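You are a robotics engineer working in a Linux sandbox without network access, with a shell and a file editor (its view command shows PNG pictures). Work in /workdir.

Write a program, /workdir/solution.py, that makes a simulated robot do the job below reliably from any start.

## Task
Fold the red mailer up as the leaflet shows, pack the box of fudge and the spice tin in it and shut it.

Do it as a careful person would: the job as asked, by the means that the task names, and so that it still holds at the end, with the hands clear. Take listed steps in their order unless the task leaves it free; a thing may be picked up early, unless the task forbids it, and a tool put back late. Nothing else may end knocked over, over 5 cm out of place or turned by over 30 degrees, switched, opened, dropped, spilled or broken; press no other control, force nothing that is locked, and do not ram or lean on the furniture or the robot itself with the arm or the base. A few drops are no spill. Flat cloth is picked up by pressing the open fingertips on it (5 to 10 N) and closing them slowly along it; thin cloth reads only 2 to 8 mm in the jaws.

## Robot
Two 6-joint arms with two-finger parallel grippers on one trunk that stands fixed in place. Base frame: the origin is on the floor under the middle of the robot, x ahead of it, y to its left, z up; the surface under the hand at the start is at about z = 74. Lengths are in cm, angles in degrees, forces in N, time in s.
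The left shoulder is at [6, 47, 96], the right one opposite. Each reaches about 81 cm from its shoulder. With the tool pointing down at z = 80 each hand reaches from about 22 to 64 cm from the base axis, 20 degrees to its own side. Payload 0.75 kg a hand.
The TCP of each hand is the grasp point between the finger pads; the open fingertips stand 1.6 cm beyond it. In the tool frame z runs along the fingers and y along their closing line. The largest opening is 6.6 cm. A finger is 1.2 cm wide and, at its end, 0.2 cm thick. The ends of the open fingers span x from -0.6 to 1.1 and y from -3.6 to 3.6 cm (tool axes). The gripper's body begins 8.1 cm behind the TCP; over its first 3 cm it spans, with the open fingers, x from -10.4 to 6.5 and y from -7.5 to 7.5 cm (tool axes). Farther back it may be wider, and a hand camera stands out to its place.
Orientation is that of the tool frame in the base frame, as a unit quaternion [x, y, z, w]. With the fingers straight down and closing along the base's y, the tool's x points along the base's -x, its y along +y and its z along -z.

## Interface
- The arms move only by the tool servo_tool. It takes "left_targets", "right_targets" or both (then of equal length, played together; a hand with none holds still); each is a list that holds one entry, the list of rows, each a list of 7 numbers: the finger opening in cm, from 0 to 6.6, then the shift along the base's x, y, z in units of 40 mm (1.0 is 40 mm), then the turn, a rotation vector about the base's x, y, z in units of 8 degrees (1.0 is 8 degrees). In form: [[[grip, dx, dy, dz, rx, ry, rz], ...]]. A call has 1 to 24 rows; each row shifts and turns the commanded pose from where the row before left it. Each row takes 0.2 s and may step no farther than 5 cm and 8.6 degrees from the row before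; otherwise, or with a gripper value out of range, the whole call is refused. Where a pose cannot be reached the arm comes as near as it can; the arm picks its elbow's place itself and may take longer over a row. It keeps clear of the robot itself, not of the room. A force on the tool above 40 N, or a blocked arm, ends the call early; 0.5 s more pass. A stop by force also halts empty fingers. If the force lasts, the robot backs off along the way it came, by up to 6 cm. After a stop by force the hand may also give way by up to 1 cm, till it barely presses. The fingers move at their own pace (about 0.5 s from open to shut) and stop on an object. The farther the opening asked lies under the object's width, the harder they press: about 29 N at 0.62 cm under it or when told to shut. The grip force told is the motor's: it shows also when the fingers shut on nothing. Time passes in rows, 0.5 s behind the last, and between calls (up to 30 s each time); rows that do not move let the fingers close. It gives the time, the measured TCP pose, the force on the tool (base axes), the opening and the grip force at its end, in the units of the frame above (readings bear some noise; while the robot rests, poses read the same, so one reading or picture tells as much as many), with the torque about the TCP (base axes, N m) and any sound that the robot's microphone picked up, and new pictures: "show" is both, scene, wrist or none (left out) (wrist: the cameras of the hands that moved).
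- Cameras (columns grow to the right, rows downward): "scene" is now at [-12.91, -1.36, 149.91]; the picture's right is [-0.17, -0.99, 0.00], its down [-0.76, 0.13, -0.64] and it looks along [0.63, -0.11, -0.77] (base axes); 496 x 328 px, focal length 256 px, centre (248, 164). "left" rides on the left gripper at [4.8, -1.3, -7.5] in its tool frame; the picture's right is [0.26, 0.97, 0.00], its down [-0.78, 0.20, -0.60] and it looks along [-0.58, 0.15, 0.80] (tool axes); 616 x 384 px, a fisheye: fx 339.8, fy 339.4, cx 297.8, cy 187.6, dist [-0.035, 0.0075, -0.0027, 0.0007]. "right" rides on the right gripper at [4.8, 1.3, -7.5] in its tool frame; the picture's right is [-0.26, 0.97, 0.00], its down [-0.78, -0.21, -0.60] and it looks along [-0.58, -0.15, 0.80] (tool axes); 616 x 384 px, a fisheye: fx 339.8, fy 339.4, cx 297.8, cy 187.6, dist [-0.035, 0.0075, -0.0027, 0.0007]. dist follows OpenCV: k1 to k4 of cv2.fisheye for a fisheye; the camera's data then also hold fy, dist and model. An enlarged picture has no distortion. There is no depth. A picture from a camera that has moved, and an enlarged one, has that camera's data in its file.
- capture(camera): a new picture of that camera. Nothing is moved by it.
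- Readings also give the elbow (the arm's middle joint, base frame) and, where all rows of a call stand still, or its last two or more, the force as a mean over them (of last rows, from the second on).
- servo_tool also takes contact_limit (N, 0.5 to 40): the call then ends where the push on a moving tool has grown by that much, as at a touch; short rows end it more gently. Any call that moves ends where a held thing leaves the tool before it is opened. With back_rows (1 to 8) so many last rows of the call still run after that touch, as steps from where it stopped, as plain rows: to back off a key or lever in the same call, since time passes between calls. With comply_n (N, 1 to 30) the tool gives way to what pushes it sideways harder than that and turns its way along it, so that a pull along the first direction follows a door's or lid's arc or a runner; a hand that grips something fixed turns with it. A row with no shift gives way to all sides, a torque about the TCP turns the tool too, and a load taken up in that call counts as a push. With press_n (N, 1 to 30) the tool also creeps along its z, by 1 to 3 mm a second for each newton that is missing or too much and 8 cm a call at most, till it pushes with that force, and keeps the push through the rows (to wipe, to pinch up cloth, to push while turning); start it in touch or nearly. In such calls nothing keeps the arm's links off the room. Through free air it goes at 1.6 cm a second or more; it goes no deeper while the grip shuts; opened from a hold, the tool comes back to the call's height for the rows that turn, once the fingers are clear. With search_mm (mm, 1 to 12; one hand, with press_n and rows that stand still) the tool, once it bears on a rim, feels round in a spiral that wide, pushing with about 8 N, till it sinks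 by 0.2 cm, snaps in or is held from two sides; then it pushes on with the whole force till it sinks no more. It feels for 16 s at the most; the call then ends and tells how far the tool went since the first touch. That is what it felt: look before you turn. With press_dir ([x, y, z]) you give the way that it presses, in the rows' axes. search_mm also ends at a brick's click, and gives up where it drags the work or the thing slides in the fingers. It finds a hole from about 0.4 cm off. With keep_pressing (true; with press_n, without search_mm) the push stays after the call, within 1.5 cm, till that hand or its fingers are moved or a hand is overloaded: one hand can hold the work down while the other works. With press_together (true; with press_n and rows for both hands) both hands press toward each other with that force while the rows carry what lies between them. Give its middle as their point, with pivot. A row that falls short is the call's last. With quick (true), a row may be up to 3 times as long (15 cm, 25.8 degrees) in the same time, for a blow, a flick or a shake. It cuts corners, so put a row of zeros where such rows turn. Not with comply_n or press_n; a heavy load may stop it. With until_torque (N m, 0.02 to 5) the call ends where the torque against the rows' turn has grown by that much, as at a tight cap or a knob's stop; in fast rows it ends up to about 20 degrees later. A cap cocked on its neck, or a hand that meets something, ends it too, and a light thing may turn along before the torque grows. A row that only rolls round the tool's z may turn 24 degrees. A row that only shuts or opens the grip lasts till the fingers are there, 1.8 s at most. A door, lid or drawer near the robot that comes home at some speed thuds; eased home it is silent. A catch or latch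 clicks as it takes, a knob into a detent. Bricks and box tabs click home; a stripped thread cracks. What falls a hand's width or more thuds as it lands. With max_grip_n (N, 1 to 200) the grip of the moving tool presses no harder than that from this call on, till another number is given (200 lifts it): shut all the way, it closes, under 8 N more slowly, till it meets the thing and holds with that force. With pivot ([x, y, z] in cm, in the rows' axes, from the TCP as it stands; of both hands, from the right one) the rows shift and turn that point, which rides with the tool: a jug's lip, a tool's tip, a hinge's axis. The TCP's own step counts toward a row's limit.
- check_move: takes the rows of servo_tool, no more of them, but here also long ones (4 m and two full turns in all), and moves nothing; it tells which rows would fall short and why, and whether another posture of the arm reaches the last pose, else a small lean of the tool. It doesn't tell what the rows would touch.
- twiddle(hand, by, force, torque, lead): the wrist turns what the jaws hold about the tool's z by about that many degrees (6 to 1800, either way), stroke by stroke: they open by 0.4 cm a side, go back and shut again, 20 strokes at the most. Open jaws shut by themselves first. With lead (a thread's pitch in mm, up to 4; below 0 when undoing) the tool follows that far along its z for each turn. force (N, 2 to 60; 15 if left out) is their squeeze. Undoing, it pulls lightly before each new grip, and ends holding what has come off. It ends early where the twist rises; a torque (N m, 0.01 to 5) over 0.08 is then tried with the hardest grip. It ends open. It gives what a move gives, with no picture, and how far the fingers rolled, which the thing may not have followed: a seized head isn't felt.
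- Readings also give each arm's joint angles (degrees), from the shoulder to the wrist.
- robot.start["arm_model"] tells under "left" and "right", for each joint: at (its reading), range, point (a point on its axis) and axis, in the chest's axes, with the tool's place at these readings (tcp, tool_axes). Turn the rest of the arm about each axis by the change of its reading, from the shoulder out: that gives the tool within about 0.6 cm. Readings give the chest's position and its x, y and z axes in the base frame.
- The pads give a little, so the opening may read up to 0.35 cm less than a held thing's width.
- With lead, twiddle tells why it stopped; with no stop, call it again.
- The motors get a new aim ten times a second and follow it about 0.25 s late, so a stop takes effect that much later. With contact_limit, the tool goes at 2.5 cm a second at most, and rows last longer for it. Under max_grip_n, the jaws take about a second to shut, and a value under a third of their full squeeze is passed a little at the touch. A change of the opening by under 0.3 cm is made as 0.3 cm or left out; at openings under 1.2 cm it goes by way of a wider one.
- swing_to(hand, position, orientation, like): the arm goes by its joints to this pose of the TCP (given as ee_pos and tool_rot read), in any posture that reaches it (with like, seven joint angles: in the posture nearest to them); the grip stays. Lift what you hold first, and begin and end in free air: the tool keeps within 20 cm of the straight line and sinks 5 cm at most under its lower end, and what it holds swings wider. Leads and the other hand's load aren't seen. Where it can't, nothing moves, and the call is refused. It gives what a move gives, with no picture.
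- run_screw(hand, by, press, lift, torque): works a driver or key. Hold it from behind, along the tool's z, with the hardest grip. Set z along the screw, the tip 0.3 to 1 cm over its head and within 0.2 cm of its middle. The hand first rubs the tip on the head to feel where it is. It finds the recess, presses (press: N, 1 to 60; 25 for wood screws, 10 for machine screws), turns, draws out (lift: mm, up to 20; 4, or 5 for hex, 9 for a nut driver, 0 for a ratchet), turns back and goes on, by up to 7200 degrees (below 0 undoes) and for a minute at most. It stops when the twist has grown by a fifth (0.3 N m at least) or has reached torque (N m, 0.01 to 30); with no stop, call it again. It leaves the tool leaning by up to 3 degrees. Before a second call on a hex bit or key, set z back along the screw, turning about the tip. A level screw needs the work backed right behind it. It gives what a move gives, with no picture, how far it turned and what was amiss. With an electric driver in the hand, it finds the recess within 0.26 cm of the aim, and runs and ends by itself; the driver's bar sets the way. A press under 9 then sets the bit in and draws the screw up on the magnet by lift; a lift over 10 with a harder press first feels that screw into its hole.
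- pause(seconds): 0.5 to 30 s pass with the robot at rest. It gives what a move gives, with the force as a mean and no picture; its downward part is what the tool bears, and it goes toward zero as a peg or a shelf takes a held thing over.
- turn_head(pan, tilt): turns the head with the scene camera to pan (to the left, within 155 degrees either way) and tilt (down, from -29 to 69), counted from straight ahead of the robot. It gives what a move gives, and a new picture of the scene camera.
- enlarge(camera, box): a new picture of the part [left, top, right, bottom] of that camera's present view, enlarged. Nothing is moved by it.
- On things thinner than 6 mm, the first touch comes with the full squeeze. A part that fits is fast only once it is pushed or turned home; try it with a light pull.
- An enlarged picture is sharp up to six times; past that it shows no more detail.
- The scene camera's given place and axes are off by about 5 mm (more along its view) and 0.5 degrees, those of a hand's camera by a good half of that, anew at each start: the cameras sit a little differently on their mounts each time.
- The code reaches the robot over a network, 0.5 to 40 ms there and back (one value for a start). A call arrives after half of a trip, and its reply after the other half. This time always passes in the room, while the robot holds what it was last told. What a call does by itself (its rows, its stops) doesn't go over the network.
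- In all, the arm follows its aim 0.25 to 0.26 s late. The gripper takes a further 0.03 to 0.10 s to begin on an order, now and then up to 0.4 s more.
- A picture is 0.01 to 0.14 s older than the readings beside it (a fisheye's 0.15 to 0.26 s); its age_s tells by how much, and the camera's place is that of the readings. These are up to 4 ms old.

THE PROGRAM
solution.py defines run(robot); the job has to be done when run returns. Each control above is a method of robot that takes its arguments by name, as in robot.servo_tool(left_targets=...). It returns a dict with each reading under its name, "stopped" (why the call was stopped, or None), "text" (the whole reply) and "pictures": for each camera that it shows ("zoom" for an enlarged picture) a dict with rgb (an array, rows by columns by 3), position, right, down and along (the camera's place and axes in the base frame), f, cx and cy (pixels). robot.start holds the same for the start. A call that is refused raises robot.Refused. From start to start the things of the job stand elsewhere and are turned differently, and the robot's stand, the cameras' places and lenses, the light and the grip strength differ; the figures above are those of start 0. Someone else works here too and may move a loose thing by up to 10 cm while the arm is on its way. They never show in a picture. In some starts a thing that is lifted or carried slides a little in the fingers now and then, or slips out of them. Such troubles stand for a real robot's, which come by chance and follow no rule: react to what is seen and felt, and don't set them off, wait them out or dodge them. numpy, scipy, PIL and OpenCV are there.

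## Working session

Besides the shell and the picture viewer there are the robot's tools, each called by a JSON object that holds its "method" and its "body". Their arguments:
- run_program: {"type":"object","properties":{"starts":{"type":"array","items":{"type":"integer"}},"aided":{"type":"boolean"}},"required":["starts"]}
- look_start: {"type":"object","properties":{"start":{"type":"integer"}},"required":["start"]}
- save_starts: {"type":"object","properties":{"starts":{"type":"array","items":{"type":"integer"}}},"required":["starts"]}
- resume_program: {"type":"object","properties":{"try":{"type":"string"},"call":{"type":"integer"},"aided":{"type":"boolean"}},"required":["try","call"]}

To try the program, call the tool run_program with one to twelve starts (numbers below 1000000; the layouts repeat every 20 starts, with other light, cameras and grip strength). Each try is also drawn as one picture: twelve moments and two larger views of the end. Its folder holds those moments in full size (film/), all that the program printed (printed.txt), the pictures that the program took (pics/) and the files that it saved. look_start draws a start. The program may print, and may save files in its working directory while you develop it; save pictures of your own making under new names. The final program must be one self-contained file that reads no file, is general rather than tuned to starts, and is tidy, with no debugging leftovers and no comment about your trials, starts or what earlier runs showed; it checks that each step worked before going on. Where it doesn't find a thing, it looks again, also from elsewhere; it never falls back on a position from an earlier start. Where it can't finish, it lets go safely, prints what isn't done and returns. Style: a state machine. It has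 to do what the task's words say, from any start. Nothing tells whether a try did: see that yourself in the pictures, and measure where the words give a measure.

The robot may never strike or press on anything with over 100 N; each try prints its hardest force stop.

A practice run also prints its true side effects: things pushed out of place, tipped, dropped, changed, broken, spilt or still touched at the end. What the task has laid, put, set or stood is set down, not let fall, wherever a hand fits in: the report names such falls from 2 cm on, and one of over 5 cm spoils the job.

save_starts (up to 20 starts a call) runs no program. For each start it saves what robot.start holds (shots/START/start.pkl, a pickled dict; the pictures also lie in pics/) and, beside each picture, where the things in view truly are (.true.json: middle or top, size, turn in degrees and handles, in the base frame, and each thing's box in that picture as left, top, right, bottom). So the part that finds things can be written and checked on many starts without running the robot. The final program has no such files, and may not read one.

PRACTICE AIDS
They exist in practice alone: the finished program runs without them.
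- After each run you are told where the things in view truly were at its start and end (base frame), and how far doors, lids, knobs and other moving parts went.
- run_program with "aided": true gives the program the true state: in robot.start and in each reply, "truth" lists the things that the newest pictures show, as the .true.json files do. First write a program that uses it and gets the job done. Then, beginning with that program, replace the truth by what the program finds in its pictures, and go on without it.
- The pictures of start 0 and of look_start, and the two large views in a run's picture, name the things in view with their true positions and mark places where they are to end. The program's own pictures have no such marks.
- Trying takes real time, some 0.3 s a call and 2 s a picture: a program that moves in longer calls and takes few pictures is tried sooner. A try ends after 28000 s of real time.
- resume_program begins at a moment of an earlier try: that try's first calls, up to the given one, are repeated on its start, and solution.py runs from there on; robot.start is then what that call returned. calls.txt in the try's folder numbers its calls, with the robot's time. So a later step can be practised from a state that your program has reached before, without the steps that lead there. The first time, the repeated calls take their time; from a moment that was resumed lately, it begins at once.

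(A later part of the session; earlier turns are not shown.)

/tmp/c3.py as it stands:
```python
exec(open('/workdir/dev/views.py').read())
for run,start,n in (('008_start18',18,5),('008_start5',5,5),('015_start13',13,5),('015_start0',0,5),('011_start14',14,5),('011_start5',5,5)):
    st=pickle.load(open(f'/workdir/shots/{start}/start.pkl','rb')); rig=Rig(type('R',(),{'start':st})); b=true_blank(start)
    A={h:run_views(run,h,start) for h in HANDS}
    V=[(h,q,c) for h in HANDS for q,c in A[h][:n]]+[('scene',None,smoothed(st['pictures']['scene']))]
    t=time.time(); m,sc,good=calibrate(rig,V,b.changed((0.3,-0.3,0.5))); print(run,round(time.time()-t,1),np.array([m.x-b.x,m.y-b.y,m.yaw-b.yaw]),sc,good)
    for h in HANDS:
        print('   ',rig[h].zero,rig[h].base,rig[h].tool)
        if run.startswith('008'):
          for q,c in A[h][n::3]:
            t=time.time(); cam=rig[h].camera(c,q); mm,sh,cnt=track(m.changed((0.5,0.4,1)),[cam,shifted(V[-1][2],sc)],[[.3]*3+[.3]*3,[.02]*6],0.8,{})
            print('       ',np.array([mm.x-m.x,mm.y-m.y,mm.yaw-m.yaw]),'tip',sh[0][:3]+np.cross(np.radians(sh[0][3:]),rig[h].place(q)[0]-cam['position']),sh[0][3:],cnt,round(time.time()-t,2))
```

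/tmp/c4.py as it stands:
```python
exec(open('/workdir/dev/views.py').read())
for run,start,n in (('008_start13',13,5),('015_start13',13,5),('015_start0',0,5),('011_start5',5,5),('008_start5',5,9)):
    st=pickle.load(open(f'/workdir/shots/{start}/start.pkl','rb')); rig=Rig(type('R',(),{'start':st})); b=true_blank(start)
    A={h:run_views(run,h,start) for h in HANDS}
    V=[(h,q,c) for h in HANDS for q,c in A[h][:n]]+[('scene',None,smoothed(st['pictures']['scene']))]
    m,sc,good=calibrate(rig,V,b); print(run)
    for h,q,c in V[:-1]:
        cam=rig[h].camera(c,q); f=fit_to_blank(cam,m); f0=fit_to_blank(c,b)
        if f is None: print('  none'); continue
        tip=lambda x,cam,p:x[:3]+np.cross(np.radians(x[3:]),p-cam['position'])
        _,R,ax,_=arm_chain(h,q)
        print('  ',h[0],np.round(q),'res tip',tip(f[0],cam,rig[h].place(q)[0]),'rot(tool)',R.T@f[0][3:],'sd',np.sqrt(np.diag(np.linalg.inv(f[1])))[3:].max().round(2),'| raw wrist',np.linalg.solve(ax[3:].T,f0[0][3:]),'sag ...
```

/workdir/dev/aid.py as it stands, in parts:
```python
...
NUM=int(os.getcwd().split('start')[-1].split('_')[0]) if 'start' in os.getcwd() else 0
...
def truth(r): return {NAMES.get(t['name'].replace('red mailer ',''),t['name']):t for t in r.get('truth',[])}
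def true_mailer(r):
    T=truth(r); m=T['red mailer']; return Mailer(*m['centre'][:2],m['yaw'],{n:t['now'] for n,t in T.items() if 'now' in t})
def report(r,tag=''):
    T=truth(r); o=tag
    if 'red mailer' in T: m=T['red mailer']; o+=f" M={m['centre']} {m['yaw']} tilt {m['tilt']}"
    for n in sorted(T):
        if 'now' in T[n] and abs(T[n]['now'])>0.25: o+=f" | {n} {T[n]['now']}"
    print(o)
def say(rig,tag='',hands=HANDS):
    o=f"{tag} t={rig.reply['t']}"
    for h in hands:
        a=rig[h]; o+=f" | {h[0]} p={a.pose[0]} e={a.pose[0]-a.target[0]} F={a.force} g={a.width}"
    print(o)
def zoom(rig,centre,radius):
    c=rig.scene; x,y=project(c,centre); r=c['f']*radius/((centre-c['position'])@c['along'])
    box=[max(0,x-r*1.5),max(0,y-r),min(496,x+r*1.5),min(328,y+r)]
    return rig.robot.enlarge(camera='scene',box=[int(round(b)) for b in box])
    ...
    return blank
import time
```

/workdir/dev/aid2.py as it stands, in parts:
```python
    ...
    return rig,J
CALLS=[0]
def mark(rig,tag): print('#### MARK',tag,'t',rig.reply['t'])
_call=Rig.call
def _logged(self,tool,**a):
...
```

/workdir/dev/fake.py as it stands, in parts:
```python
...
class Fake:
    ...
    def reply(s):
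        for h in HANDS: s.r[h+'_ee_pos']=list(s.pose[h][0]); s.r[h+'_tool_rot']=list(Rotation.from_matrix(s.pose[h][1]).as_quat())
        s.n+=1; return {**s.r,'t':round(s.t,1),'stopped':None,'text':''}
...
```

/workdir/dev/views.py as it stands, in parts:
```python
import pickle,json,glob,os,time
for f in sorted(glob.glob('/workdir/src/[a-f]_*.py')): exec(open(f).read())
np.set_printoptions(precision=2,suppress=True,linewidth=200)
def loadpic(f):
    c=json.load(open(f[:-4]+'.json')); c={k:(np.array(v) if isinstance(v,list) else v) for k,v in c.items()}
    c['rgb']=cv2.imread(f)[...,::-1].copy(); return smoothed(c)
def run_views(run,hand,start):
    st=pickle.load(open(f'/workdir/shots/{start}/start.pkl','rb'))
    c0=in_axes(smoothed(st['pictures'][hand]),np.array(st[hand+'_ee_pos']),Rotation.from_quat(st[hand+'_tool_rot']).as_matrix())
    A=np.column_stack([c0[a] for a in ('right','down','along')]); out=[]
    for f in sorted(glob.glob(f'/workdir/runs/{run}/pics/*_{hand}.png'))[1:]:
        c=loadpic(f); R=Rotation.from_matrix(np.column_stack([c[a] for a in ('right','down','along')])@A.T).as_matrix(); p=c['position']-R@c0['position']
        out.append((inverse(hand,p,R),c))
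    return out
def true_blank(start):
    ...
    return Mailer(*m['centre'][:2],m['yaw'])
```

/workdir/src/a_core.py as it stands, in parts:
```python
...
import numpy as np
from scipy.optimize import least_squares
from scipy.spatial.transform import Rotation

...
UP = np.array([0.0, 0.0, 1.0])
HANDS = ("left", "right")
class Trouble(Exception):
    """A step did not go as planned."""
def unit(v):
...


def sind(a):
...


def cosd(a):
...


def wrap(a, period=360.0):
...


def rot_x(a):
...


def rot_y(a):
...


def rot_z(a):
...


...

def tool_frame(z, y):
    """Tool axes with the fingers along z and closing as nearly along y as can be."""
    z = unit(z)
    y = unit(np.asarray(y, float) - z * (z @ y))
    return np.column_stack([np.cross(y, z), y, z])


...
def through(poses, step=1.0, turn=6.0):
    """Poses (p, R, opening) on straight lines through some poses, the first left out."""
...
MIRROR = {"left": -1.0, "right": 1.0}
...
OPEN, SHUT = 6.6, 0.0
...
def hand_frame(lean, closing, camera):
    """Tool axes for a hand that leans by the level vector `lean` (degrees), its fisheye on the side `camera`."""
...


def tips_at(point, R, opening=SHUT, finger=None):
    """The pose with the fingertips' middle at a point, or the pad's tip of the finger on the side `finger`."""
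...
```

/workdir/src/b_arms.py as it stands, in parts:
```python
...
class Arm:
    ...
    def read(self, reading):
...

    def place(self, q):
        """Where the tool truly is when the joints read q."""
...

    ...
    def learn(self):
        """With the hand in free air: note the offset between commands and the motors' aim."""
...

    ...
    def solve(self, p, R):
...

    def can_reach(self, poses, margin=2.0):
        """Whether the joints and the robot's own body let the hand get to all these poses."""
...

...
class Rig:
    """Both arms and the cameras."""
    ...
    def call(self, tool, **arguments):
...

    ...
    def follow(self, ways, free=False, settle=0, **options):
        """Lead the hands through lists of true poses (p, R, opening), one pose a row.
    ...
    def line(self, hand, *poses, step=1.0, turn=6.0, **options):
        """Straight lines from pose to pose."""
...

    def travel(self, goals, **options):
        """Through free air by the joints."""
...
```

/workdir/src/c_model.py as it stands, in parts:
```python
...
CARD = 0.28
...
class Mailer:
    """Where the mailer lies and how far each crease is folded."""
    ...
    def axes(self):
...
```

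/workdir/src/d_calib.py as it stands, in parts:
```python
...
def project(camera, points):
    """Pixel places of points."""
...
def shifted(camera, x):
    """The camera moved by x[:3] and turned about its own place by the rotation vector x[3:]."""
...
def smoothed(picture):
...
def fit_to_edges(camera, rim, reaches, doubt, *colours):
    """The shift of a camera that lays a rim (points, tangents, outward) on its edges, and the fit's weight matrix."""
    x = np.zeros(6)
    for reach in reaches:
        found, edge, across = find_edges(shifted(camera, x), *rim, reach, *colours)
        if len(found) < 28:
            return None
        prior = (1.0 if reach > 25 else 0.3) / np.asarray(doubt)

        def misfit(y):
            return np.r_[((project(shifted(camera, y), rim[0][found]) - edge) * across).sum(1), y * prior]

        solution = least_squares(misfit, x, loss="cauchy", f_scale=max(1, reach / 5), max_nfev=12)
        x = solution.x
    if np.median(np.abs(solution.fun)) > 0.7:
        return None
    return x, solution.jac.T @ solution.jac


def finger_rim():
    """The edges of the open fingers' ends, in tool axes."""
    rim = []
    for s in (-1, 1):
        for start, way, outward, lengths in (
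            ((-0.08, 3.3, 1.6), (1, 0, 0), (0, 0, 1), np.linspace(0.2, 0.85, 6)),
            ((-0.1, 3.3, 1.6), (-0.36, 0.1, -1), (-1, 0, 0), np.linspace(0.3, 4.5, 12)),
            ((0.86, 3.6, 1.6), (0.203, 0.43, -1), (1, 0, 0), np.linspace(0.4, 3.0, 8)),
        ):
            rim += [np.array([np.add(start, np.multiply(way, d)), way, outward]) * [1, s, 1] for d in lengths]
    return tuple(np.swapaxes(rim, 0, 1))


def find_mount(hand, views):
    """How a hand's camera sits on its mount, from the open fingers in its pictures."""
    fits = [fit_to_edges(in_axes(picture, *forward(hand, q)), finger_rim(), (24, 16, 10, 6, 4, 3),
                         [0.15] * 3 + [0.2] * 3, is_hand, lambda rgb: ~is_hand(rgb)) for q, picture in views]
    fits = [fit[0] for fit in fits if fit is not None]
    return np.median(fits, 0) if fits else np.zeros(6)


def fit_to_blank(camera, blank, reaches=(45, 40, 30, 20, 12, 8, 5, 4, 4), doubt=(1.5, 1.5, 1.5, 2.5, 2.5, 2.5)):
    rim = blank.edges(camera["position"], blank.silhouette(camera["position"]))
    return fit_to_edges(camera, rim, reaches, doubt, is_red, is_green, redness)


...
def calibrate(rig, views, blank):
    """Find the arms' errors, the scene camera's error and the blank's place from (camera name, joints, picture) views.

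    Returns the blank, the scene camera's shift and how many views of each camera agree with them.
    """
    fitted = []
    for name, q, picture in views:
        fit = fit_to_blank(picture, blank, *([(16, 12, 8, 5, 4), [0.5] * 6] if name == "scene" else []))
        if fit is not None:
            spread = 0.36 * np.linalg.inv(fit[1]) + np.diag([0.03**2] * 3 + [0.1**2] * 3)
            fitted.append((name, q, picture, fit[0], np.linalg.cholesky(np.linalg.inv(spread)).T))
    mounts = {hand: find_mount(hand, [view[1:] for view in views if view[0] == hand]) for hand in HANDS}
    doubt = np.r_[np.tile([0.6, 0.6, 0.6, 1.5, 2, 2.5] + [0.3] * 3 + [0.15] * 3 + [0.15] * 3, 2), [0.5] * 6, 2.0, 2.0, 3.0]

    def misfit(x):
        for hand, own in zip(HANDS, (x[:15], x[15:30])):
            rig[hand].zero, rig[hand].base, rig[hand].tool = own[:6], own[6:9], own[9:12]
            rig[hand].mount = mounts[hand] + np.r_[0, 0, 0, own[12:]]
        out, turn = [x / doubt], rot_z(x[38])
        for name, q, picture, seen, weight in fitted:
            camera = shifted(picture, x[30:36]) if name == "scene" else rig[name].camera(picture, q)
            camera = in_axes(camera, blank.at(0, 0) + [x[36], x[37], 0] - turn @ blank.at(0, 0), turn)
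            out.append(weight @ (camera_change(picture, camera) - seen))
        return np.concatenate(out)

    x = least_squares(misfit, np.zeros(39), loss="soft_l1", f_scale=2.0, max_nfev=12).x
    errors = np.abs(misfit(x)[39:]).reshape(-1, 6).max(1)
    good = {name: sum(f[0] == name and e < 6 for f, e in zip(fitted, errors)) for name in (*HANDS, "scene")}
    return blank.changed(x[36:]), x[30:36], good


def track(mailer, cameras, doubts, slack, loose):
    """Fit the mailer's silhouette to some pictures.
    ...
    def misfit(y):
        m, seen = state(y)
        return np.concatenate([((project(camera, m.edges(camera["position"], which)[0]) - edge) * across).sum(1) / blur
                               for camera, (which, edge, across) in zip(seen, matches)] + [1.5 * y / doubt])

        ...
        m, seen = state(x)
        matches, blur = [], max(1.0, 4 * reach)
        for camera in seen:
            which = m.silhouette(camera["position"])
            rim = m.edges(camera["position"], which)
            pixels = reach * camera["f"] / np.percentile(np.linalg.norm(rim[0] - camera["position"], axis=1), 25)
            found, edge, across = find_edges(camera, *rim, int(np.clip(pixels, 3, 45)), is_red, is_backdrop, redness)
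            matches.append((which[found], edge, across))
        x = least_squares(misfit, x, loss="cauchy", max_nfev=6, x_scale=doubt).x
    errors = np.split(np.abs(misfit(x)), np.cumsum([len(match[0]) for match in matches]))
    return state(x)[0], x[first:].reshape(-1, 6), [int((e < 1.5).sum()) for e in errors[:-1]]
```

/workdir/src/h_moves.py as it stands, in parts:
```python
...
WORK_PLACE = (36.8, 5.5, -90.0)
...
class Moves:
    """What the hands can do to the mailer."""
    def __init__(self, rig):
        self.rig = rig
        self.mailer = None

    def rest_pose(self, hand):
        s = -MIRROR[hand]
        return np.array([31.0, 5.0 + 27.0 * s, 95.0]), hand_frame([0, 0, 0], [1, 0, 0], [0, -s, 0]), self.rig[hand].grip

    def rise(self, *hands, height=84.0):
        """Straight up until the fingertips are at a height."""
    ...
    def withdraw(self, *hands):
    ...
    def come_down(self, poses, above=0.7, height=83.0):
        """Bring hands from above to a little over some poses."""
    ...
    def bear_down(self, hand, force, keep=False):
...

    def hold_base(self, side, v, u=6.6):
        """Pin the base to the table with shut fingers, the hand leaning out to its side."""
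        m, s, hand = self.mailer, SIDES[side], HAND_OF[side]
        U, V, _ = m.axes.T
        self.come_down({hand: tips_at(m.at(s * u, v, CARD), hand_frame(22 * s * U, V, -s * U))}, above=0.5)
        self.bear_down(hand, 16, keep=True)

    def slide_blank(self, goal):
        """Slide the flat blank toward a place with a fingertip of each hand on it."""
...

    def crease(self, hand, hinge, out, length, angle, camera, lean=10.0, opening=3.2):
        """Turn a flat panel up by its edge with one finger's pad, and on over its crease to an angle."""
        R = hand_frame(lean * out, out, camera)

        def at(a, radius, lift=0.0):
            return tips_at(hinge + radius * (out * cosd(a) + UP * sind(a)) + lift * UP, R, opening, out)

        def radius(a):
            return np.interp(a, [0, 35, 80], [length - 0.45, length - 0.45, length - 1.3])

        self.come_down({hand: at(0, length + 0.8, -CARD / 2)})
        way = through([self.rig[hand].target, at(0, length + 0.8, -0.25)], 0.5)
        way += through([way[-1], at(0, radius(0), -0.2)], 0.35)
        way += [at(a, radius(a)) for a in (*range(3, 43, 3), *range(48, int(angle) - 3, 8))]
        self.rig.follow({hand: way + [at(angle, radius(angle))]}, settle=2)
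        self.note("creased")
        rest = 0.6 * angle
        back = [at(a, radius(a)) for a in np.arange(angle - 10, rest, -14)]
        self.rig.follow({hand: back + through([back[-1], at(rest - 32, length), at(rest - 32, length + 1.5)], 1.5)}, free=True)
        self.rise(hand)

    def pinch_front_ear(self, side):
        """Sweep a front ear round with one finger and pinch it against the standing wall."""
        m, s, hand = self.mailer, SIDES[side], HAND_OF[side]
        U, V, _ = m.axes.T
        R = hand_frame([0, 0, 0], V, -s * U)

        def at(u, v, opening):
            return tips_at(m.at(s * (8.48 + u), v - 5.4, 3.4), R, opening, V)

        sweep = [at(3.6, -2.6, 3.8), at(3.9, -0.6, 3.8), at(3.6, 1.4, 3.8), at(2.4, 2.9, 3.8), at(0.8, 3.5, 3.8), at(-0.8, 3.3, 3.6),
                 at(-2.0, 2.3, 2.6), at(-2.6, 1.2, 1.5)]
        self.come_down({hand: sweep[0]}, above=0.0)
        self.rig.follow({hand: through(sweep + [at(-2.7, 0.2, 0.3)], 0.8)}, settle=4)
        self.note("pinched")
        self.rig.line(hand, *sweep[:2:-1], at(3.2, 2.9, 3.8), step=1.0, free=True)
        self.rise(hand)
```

```bash
cd /workdir && python3 - <<'EOF'
s=open('src/a_core.py').read()
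s=s.replace("from scipy.optimize import least_squares\n","")
s=s.replace('''def tool_frame(z, y):''','''def robust_fit(misfit, x, doubt, widths):
    """Gauss-Newton steps on misfit(x), with x near zero by `doubt` and misfits beyond `widths` counting less.

    Returns x, its weight matrix and the misfits.
    """
    doubt = np.asarray(doubt, float)
    for width in widths:
        r = misfit(x)
        J = np.column_stack([(misfit(x + 1e-3 * d) - r) / 1e-3 for d in np.diag(doubt)])
        step = np.zeros(len(x))
        for _ in range(6):
            weight = 1 / (1 + ((r + J @ step) / width) ** 2)
            H = J.T @ (weight[:, None] * J) + np.eye(len(x))
            step = -np.linalg.solve(H, J.T @ (weight * r) + x / doubt)
        x = x + step * doubt
    return x, H / np.outer(doubt, doubt), misfit(x)


def tool_frame(z, y):''')
open('src/a_core.py','w').write(s)
s=open('src/d_calib.py').read()
a=s.index("        prior = (1.0 if reach > 25"); b=s.index("def finger_rim")
s=s[:a]+'''        blur = max(0.5, reach / 10)
        x, weight, errors = robust_fit(lambda y: ((project(shifted(camera, y), rim[0][found]) - edge) * across).sum(1) / blur,
                                       x, doubt, (4, 2))
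    return (x, weight) if np.median(np.abs(errors)) < 1.4 else None


'''+s[b:]
s=s.replace("[0.15] * 3 + [0.2] * 3, is_hand","[0.25] * 3 + [0.25] * 3, is_hand")
s=s.replace("doubt=(1.5, 1.5, 1.5, 2.5, 2.5, 2.5)","doubt=(3, 3, 3, 6, 6, 6)")
s=s.replace("[(16, 12, 8, 5, 4), [0.5] * 6]","[(24, 16, 12, 8, 5, 4), [2.0] * 6]")
s=s.replace("spread = 0.36 * np.linalg.inv","spread = 2 * np.linalg.inv")
s=s.replace("[0.6, 0.6, 0.6, 1.5, 2, 2.5]","[0.7, 0.7, 0.7, 2.5, 2.5, 3]")
s=s.replace("out, turn = [x / doubt], rot_z(x[38])","out, turn = [], rot_z(x[38])")
s=s.replace('''    x = least_squares(misfit, np.zeros(39), loss="soft_l1", f_scale=2.0, max_nfev=12).x
    errors = np.abs(misfit(x)[39:]).reshape(-1, 6).max(1)
''','''    x, _, errors = robust_fit(misfit, np.zeros(39), doubt, (100, 10, 3))
    errors = np.abs(errors).reshape(-1, 6).max(1)
''')
s=s.replace("in zip(seen, matches)] + [1.5 * y / doubt])","in zip(seen, matches)])")
s=s.replace('''        x = least_squares(misfit, x, loss="cauchy", max_nfev=6, x_scale=doubt).x
    errors = np.split(np.abs(misfit(x)), np.cumsum''','''        x, _, errors = robust_fit(misfit, x, doubt, (1.5,))
    errors = np.split(np.abs(errors), np.cumsum''')
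open('src/d_calib.py','w').write(s)
EOF
timeout 550 python3 /tmp/c3.py | sed 's/np.int64//g'; python3 /tmp/c4.py | cut -c1-100 | head -34
```

```text
008_start18 0.7 [ 0.31 -0.18 -0.34] [-0.14  0.01  0.54  0.13 -0.28 -0.04] {'left': (5), 'right': (5), 'scene': (1)}
    [ 0.51 -0.02 -0.47 -0.2  -0.18  1.06] [-0.07  0.04 -0.2 ] [-0.22 -0.02 -0.08]
        [ 0.04  0.   -0.05] tip [0.06 0.07 0.02] [ 0.04 -0.   -0.09] [134, 261] 0.09
        [ 0.04  0.01 -0.06] tip [-0.02  0.    0.07] [ 0.11  0.11 -0.01] [125, 261] 0.1
        [ 0.04  0.   -0.02] tip [0.02 0.04 0.  ] [-0.18  0.03 -0.14] [149, 260] 0.09
        [ 0.04  0.   -0.01] tip [-0.03 -0.15  0.02] [-0.36  0.33 -0.27] [157, 261] 0.09
    [-0.25  0.14 -0.37  0.22  0.9  -3.93] [ 0.12 -0.05 -0.04] [-0.14  0.11  0.03]
        [ 0.04  0.   -0.06] tip [ 0.01 -0.04  0.02] [-0.09  0.15 -0.05] [200, 262] 0.09
        [ 0.04  0.   -0.04] tip [0.11 0.01 0.05] [-0.01  0.01 -0.15] [145, 261] 0.09
        [ 0.04  0.01 -0.05] tip [ 0.17 -0.02  0.04] [ 0.16 -0.12 -0.15] [71, 261] 0.1
        [ 0.04  0.   -0.05] tip [0.02 0.05 0.01] [ 0.05 -0.02 -0.04] [189, 261] 0.09
008_start5 0.8 [-0.3  -0.06  0.26] [-0.47  0.21  0.91  0.1  -0.15  0.17] {'left': (5), 'right': (5), 'scene': (1)}
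    [-0.1   0.53 -0.64 -0.    1.66  1.56] [ 0.09 -0.18  0.14] [-0.03  0.05  0.03]
        [-0.01 -0.01  0.  ] tip [-0.07  0.    0.06] [ 0.16 -0.2  -0.01] [113, 237] 0.09
        [-0.01 -0.01  0.  ] tip [ 0.01 -0.03  0.02] [-0.01  0.07 -0.02] [212, 237] 0.09
        [-0.01 -0.01 -0.01] tip [ 0.01 -0.02  0.04] [-0.08  0.02  0.05] [100, 237] 0.09
        [-0.01 -0.01 -0.03] tip [-0.08  0.03 -0.04] [ 0.11 -0.26  0.09] [121, 237] 0.09
    [-0.33 -0.19  0.35 -0.29  1.24  1.07] [0.09 0.09 0.01] [0.03 0.07 0.07]
        [-0.01 -0.01 -0.01] tip [-0.03 -0.    0.01] [-0.06  0.    0.06] [139, 237] 0.09
        [-0.   -0.02  0.04] tip [-0.12  0.01  0.13] [-0.03  0.17 -0.11] [122, 238] 0.09
        [-0.01 -0.02  0.  ] tip [-0.01  0.08  0.05] [-0.1  -0.17 -0.  ] [168, 237] 0.09
        [-0.01 -0.02  0.01] tip [-0.03  0.02  0.01] [-0.04  0.05 -0.04] [147, 237] 0.09
015_start13 0.7 [-0.47  0.28 -0.09] [-0.08  0.11  0.57 -0.1  -0.53  0.47] {'left': (5), 'right': (5), 'scene': (1)}
    [ 0.12  0.43  0.   -2.71  3.17 -0.59] [ 0.26 -0.35  0.11] [-0.12  0.06 -0.09]
    [ 1.35  0.37 -0.49 -3.21  0.6  -3.74] [-0.21  0.3  -0.08] [-0.06  0.11 -0.03]
015_start0 0.7 [ 0.31 -0.55 -0.71] [ 0.42  0.35  0.14  0.12 -0.08 -0.31] {'left': (5), 'right': (4), 'scene': (1)}
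    [-0.42 -0.04  0.31  2.47 -2.75  1.42] [-0.18 -0.13  0.11] [-0.06  0.12 -0.07]
    [-0.45 -0.19  0.22 -0.8   0.87  1.86] [ 0.03  0.01 -0.04] [ 0.05  0.07 -0.04]
011_start14 0.7 [-0.    0.06 -0.23] [ 0.36 -0.24  0.3  -0.1  -0.19 -0.52] {'left': (5), 'right': (5), 'scene': (1)}
    [ 1.   -0.12 -0.13 -2.36 -1.07  2.78] [-0.25 -0.29 -0.17] [-0.17  0.08 -0.07]
    [ 0.16  0.27  0.05 -2.    1.38  1.03] [0.13 0.37 0.05] [-0.03  0.14 -0.08]
011_start5 0.7 [-0.34  0.05  0.3 ] [-0.48  0.25  0.91  0.12 -0.14  0.21] {'left': (5), 'right': (5), 'scene': (1)}
    [-0.11  0.32 -0.39 -0.03  1.64  1.63] [ 0.12 -0.19  0.02] [-0.03  0.1  -0.08]
    [-0.15  0.12  0.02 -0.35  1.22  1.35] [ 0.07  0.09 -0.01] [ 0.04  0.04 -0.05]
008_start13
   l [ 49.   3. 124.  -8.  41. 127.] res tip [-0.08  0.01 -0.08] rot(tool) [ 0.13 -0.22  0.06] sd 0.
   l [ 12.  16. 112.  50.  57.  63.] res tip [ 0.07 -0.06  0.07] rot(tool) [ 0.04 -0.29 -0.06] sd 0.
   l [ 34.  19. 111.   2.  45. -52.] res tip [-0.01 -0.02  0.  ] rot(tool) [-0.04  0.07  0.05] sd 0.
   l [ 43.  10. 118.   1.  51.   8.] res tip [-0.01  0.   -0.01] rot(tool) [-0.15  0.02 -0.07] sd 0.
   l [ 39.   4. 128. -14.  38. -30.] res tip [ 0.02  0.01 -0.01] rot(tool) [0.08 0.02 0.06] sd 0.04 
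   r [52. 44. 55.  1. 82. -9.] res tip [-0.01  0.02 -0.  ] rot(tool) [-0.07  0.07  0.22] sd 0.08 | r
   r [ 52.  12. 114.  28.  38. -36.] res tip [ 0.05 -0.02 -0.04] rot(tool) [-0.08 -0.05 -0.09] sd 0.
   r [ 56.  23.  91.   1.  66. -16.] res tip [ 0.01  0.01 -0.05] rot(tool) [-0.08 -0.02 -0.09] sd 0.
   r [ 33.  33.  92.  45.  52. -60.] res tip [-0.01 -0.02  0.06] rot(tool) [ 0.08  0.02 -0.02] sd 0.
   r [33. 57. 39. 40. 95. 26.] res tip [-0.04 -0.02  0.01] rot(tool) [ 0.11 -0.21 -0.08] sd 0.08 | r
015_start13
   l [ 42.  10. 109.  -0.  61.  42.] res tip [ 0.03 -0.05  0.09] rot(tool) [ 0.09  0.25 -0.12] sd 0.
   l [ 34.  15. 112.   6.  62. -24.] res tip [-0.   -0.03  0.07] rot(tool) [ 0.05  0.11 -0.01] sd 0.
   l [ 27.  -1. 134.  34.  31. -53.] res tip [ 0.03  0.02 -0.03] rot(tool) [-0.07 -0.04  0.09] sd 0.
   l [ 48.   4. 131. -10.  27.  92.] res tip [-0.    0.02 -0.01] rot(tool) [-0.03 -0.03  0.07] sd 0.
   l [45. 20. 99.  1. 83. 82.] res tip [-0.1  -0.14 -0.17] rot(tool) [-0.4  -0.72 -0.27] sd 0.32 | r
   r [58. 39. 61.  0. 79. 58.] res tip [-0.03 -0.02  0.01] rot(tool) [ 0.15 -0.    0.04] sd 0.1 | ra
   r [53. 39. 72.  8. 76. -5.] res tip [ 0.01  0.01 -0.01] rot(tool) [-0.02  0.01 -0.06] sd 0.06 | r
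   r [ 54.  20. 103.  11.  31.  -7.] res tip [ 0.01  0.   -0.02] rot(tool) [-0.04 -0.12 -0.01] sd 0.
   r [ 65.  30.  90. -14.  45. 110.] res tip [0.01 0.07 0.13] rot(tool) [0.2  0.12 0.15] sd 0.14 | r
   r [ 59.  56.  34.   6. 110.  97.] res tip [0.16 0.15 0.15] rot(tool) [0.49 0.52 0.24] sd 0.66 | r
015_start0
   l [ 33.  11. 109.  -0.  61.  33.] res tip [ 0.02 -0.03  0.09] rot(tool) [ 0.03  0.12 -0.  ] sd 0.
   l [ 25.  16. 109.   5.  64. -33.] res tip [-0.   -0.02  0.08] rot(tool) [ 0.01  0.17 -0.02] sd 0.
   l [ 16.   2. 129.  36.  37. -64.] res tip [0.01 0.01 0.02] rot(tool) [-0.06  0.1  -0.03] sd 0.05 
   l [ 35.   4. 132.  -2.  26.  73.] res tip [ 0.    0.02 -0.08] rot(tool) [ 0.06 -0.19  0.06] sd 0.
   l [37. 20. 98. -3. 82. 75.] res tip [-0.1  -0.15 -0.18] rot(tool) [-0.36 -0.57 -0.16] sd 0.35 | r
   r [57. 56. 31.  0. 94. 57.] res tip [ 0.01  0.   -0.01] rot(tool) [0.05 0.08 0.03] sd 0.09 | raw 
   r [52. 55. 40.  9. 91. -3.] res tip [ 0.01 -0.    0.02] rot(tool) [ 0.02  0.04 -0.  ] sd 0.04 | r
   r [53. 30. 86. 10. 38. -6.] res tip [-0.01  0.01 -0.01] rot(tool) [ 0.01 -0.1  -0.03] sd 0.04 | r
   r [ 63.  40.  71. -12.  54. 105.] res tip [0.04 0.03 0.11] rot(tool) [0.17 0.3  0.19] sd 0.13 | r
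  none
011_start5
```

```bash
cd /workdir && cat > src/e_eyes.py <<'EOF'


class Eyes:
    """The cameras, with their errors taken out."""

    def __init__(self, rig):
        self.rig = rig
        self.head = smoothed(rig.reply["pictures"]["scene"])
        self.shift = np.zeros(6)

    def scene(self):
        self.head = smoothed(self.rig.call("capture", camera="scene")["pictures"]["scene"])
        return shifted(self.head, self.shift)

    def zoom(self, centre, radius):
        """An enlarged picture round a point."""
        camera, (rows, columns) = shifted(self.head, self.shift), self.head["rgb"].shape[:2]
        x, y = project(camera, centre)
        r = camera["f"] * radius / ((centre - camera["position"]) @ camera["along"])
        box = [max(0, x - 1.5 * r), max(0, y - r), min(columns, x + 1.5 * r), min(rows, y + r)]
        picture = self.rig.call("enlarge", camera="scene", box=[int(round(b)) for b in box])["pictures"]["zoom"]
        return shifted(smoothed(picture), self.shift)

    def hand(self, hand):
        picture = smoothed(self.rig.call("capture", camera=hand)["pictures"][hand])
        return self.rig[hand].camera(picture, self.rig[hand].q)

    def calibrate(self, blank):
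        """Look at the flat blank from several sides with both hands; returns where it lies."""
        rig, centre = self.rig, blank.at(0, 2)
        views = []
        for roll, inward, forward_, height in ((0, 0, 0, 90), (55, 0, 10, 86), (55, 25, -10, 88), (-35, 10, -15, 85), (-35, -15, 15, 89)):
            goals = {}
            for hand in HANDS:
                s = -MIRROR[hand]
                R = rot_x(-s * inward) @ rot_y(forward_) @ rot_z(-s * roll) @ tool_frame(-UP, [0, 1, 0])
                p = np.array([centre[0] - 1 - 3 * (roll < 0), centre[1] + s * (16 if roll > 0 else 12), height])
                for _ in range(30):
                    if rig[hand].can_reach([(p, R, OPEN)], 6):
                        break
                    p = p + unit((np.array([36, 26 * s, height]) - p))
                goals[hand] = (p, R, OPEN)
            rig.travel(goals, settle=2, show="wrist")
            views += [(hand, rig[hand].q.copy(), smoothed(rig.reply["pictures"][hand])) for hand in HANDS]
        self.shift = np.zeros(6)
        views.append(("scene", None, self.zoom(blank.at(0, 7), 24)))
        blank, self.shift, good = calibrate(rig, views, blank)
        if min(good["left"], good["right"]) < 3 or not good["scene"]:
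            raise Trouble("could not calibrate the cameras on the blank")
        return blank

    def follow_mailer(self, mailer, hands=(), slack=0.8, loose=None):
        """Where the mailer is now; each hand that looks also corrects its own place."""
        cameras = [self.zoom(mailer.at(0, 5, 2), 20)] + [self.hand(hand) for hand in hands]
        doubts = [[0.03] * 6] + [[0.2] * 3 + [0.15] * 3] * len(hands)
        mailer, shifts, counts = track(mailer, cameras, doubts, slack, loose or {})
        for hand, camera, shift in zip(hands, cameras[1:], shifts[1:]):
            arm = self.rig[hand]
            arm.base = arm.base + shift[:3] + np.cross(np.radians(shift[3:]), arm.tips - camera["position"])
        self.last = (shifts, counts)
        return mailer
EOF
python3 - <<'EOF'
s=open('/workdir/src/h_moves.py').read()
s=s.replace('''        self.rig = rig
        self.mailer = None
''','''        self.rig = rig
        self.eyes = Eyes(rig)
        self.mailer = None

    def look(self, *hands, slack=0.8, loose=None):
        self.mailer = self.eyes.follow_mailer(self.mailer, hands, slack, loose)
        return self.mailer
''')
s=s.replace('''    def hold_base(self, side, v, u=6.6):''','''    def hold_base(self, side, v, u=7.0, lean=28, force=20):''')
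s=s.replace("hand_frame(22 * s * U, V, -s * U))}, above=0.5)\n        self.bear_down(hand, 16, keep=True)","hand_frame(lean * s * U, V, -s * U))}, above=0.5)\n        self.bear_down(hand, force, keep=True)")
a=s.index("    def crease("); b=s.index("    def pinch_front_ear")
s=s[:a]+'''    def crease(self, hand, hinge, out, length, angle, camera, lean, opening=3.2):
        """Turn a flat panel up by its edge with one finger's pad, and on over its crease to an angle.

        hinge is a point (u, v) on the crease; out, camera and lean are level vectors in the mailer's axes.
        """
        def at(a, radius, lift=0.0):
            m = self.mailer
            way, aside, side = (m.axes @ [*vector, 0.0] for vector in (out, lean, camera))
            point = m.at(*hinge, CARD / 2 + lift) + radius * (way * cosd(a) + UP * sind(a))
            return tips_at(point, hand_frame(aside, way, side), opening, way)

        def radius(a):
            return length - np.interp(a, [0, 45, 80], [0.35, 0.35 + SPIRAL, 1.3])

        self.come_down({hand: at(0, length + 0.7, -CARD / 2)})
        self.look(hand)
        self.note("at the edge")
        self.rig.line(hand, at(0, length + 0.7, DIG), at(0, radius(0), DIG), step=0.35)
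        self.note("touching")
        if PRESS:
            inward = self.mailer.axes @ [-out[0] * cosd(15), -out[1] * cosd(15), -sind(15)]
            self.rig.follow({hand: [at(a, radius(a)) for a in range(3, 46, 3)]}, press_n=PRESS, press_dir=[float(x) for x in inward])
        else:
            self.rig.follow({hand: [at(a, radius(a)) for a in range(3, 46, 3)]})
        self.note("lifted")
        self.rig.follow({hand: [at(a, radius(a)) for a in (*range(50, int(angle) - 3, 8), angle)]}, settle=2)
        self.note("creased")
        rest = 0.6 * angle
        back = [at(a, radius(a)) for a in np.arange(angle - 10, rest, -14)]
        self.rig.follow({hand: back + through([back[-1], at(rest - 32, length), at(rest - 32, length + 1.5)], 1.5)}, free=True)
        self.rise(hand)

'''+s[b:]
open('/workdir/src/h_moves.py','w').write(s)
s=open('/workdir/dev/aid.py').read()
a=s.index("def zoom(")
s=s[:a]+"import time\n"
open('/workdir/dev/aid.py','w').write(s)
s=open('/workdir/dev/aid2.py').read()
b=s.index("CALLS=[0]")
s='''
def true_angles(self,r):
    T=truth(r); self.T=T; A={n:t['now'] for n,t in T.items() if 'now' in t}
    self.mailer.angles.update({n:(a if abs(a)>0.3 else 0.0) for n,a in A.items()})
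def _note(self,tag,pic=()):
    say(self.rig,tag); self.eyes.zoom(self.mailer.at(0,4,3),17); report(self.rig.reply,'      '); true_angles(self,self.rig.reply)
    for h in pic: self.eyes.hand(h); true_angles(self,self.rig.reply)
_look=Moves.look
def _look2(self,*hands,**k):
    old=self.mailer; m=_look(self,*hands,**k); sh,cnt=self.eyes.last; T=truth(self.rig.reply).get('red mailer',{})
    print(f"   look {hands} -> {m.x:.2f} {m.y:.2f} {m.yaw:.1f} moved {m.x-old.x:.2f} {m.y-old.y:.2f} {m.yaw-old.yaw:.1f} n={cnt}",*[s for s in sh[1:]],{n:round(float(m.angles[n]),1) for n in k.get('loose') or {}},'true',T.get('centre'),T.get('yaw'))
    return m
Moves.note=_note; Moves.look=_look2
def begin(robot):
    rig=Rig(robot) if robot.start['t']==0 else None; f=f'/workdir/dev/state/{NUM}.pkl'
    if rig:
        J=Moves(rig); J.mailer=J.eyes.calibrate(true_mailer(robot.start)); os.makedirs('/workdir/dev/state',exist_ok=True)
        print('calibrated',[(rig[h].zero,rig[h].base) for h in HANDS],J.mailer.x,J.mailer.y,J.mailer.yaw)
        return rig,J
    S=pickle.load(open(f'/workdir/dev/state/{NUM}_{robot.start["t"]:.1f}.pkl','rb'))
    rig=Rig(robot); rig.reply={**robot.start,'pictures':{'scene':S['head']}}; J=Moves(rig); J.eyes.shift=S['shift']
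    for h in HANDS:
        for k,v in S['arms'][h].items(): setattr(rig[h],k,v)
        rig[h].read(robot.start); rig[h].goal=rig[h].q.copy(); rig[h].learn()
    J.mailer=Mailer(*S['mailer']); J.__dict__.update(S.get('extra',{})); CALLS[0]=S['calls']
    return rig,J
CALLS=[0]
def mark(J,tag):
    rig=J.rig; m=J.mailer; rig.call('pause',seconds=0.5); t=rig.reply['t']; print('#### MARK',tag,'t',t,'call',CALLS[0])
    S=dict(head={k:v for k,v in J.eyes.head.items() if k!='image'},shift=J.eyes.shift,mailer=(m.x,m.y,m.yaw,m.angles),calls=CALLS[0],
           arms={h:{k:getattr(rig[h],k) for k in ('zero','base','tool','mount','grip','lag')} for h in HANDS},
           extra={k:v for k,v in J.__dict__.items() if isinstance(v,(int,float,str,dict,list,tuple,np.ndarray)) and k!='T'})
    for dt in (-0.1,0,0.1): pickle.dump(S,open(f'/workdir/dev/state/{NUM}_{t+dt:.1f}.pkl','wb'))
'''+s[s.index("_call=Rig.call"):]
open('/workdir/dev/aid2.py','w').write(s)
EOF
cat > dev/e10.py <<'EOF'

WALL=1500; VERBOSE=0
DIG=-0.3
SPIRAL,PRESS=[(0.0,6),(0.6,0)][NUM//20%2]
def run(robot):
    rig,J=begin(robot)
    for k in range(2):
        m=J.mailer
        if np.hypot(m.x-WORK_PLACE[0],m.y-WORK_PLACE[1])<1.0 and abs(wrap(m.yaw-WORK_PLACE[2]))<3: break
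        J.slide_blank(Mailer(*WORK_PLACE)); J.withdraw(*HANDS); J.note('slid')
        t=J.T['red mailer']; J.mailer=Mailer(*t['centre'][:2],t['yaw']); J.look(slack=1.2)
    mark(J,'placed')
    J.hold_base('R',4.0); J.look()
    J.crease('left',(2.5,-5.4),(0,-1),6.5,174,(1,0),(-25,-6),opening=OPEN); J.note('front',['left']); J.look(); mark(J,'front')
    J.pinch_front_ear('L'); J.note('front ear',['left']); J.look()
    J.crease('left',(-8.48,7.2),(-1,0),4.97,170,(0,-1),(-10,0)); J.note('back ear',['left']); mark(J,'ears')
EOF
cat dev/fake.py
```

```text
# kinematic stand-in for the robot, to catch reach and clearance errors offline
import sys
src=open('/workdir/solution.py').read().split('# ---- development watchdog')[0]
exec(src)
class Fake:
    def __init__(s,num):
        s.start=pickle.load(open(f'/workdir/shots/{num}/start.pkl','rb')); s.t=0; s.r={k:v for k,v in s.start.items() if k!='pictures'}; s.n=0; s.trace=[]
        s.pose={h:(np.array(s.r[h+'_ee_pos']),Rotation.from_quat(s.r[h+'_tool_rot']).as_matrix()) for h in HANDS}
        s.mingap=9; s.minplat=9
    def reply(s):
        for h in HANDS: s.r[h+'_ee_pos']=list(s.pose[h][0]); s.r[h+'_tool_rot']=list(Rotation.from_matrix(s.pose[h][1]).as_quat())
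        s.n+=1; return {**s.r,'t':round(s.t,1),'stopped':None,'text':''}
    def servo_tool(s,left_targets=None,right_targets=None,**kw):
        T={'left':left_targets,'right':right_targets}; n=len((left_targets or right_targets)[0]); assert n<=24
        for k in range(n):
            for h in HANDS:
                if T[h]:
                    r=np.array(T[h][0][k]); assert np.linalg.norm(r[1:4])*4<5 and np.linalg.norm(r[4:])*8<8.6 and 0<=r[0]<=6.6,r
                    s.pose[h]=(s.pose[h][0]+4*r[1:4],from_rotvec(8*r[4:])@s.pose[h][1]); s.r[h+'_grip_width']=r[0]
                    if kw.get('press_n') and k==0: s.pose[h]=(s.pose[h][0]+0.5*np.array(kw['press_dir']),s.pose[h][1])
            P=[(*s.pose[h],s.r[h+'_grip_width']) for h in HANDS]; s.mingap=min(s.mingap,hands_gap(*P)); s.minplat=min(s.minplat,*map(platform_gap,P))
        s.t+=0.2*n+0.5; return s.reply()
    def pause(s,seconds): s.t+=seconds; return s.reply()
STICTION[:]=0
sag=lambda h,q: np.zeros(6)
NUM=int(sys.argv[1]); fake=Fake(NUM)
def begin(robot):
    rig=Rig(robot); J=Moves(rig); T=json.load(open(f'/workdir/shots/{NUM}/pics/000_scene.true.json')); T=T if isinstance(T,list) else T['things']
    J.mailer=true_mailer({'truth':T}) if len(sys.argv)<3 else Mailer(*WORK_PLACE); J.T=truth({'truth':T}); return rig,J
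def fnote(self,tag=''):
    print(tag,'t',round(fake.t,1),'calls',fake.n,'gap',round(fake.mingap,1),'plat',round(fake.minplat,1),[self.rig[h].q.round(0) for h in HANDS]); fake.mingap=fake.minplat=9
    if tag=='slid': self.mailer=Mailer(*WORK_PLACE)
    return self.mailer
Moves.note=Moves.look=fnote
run(fake)
```

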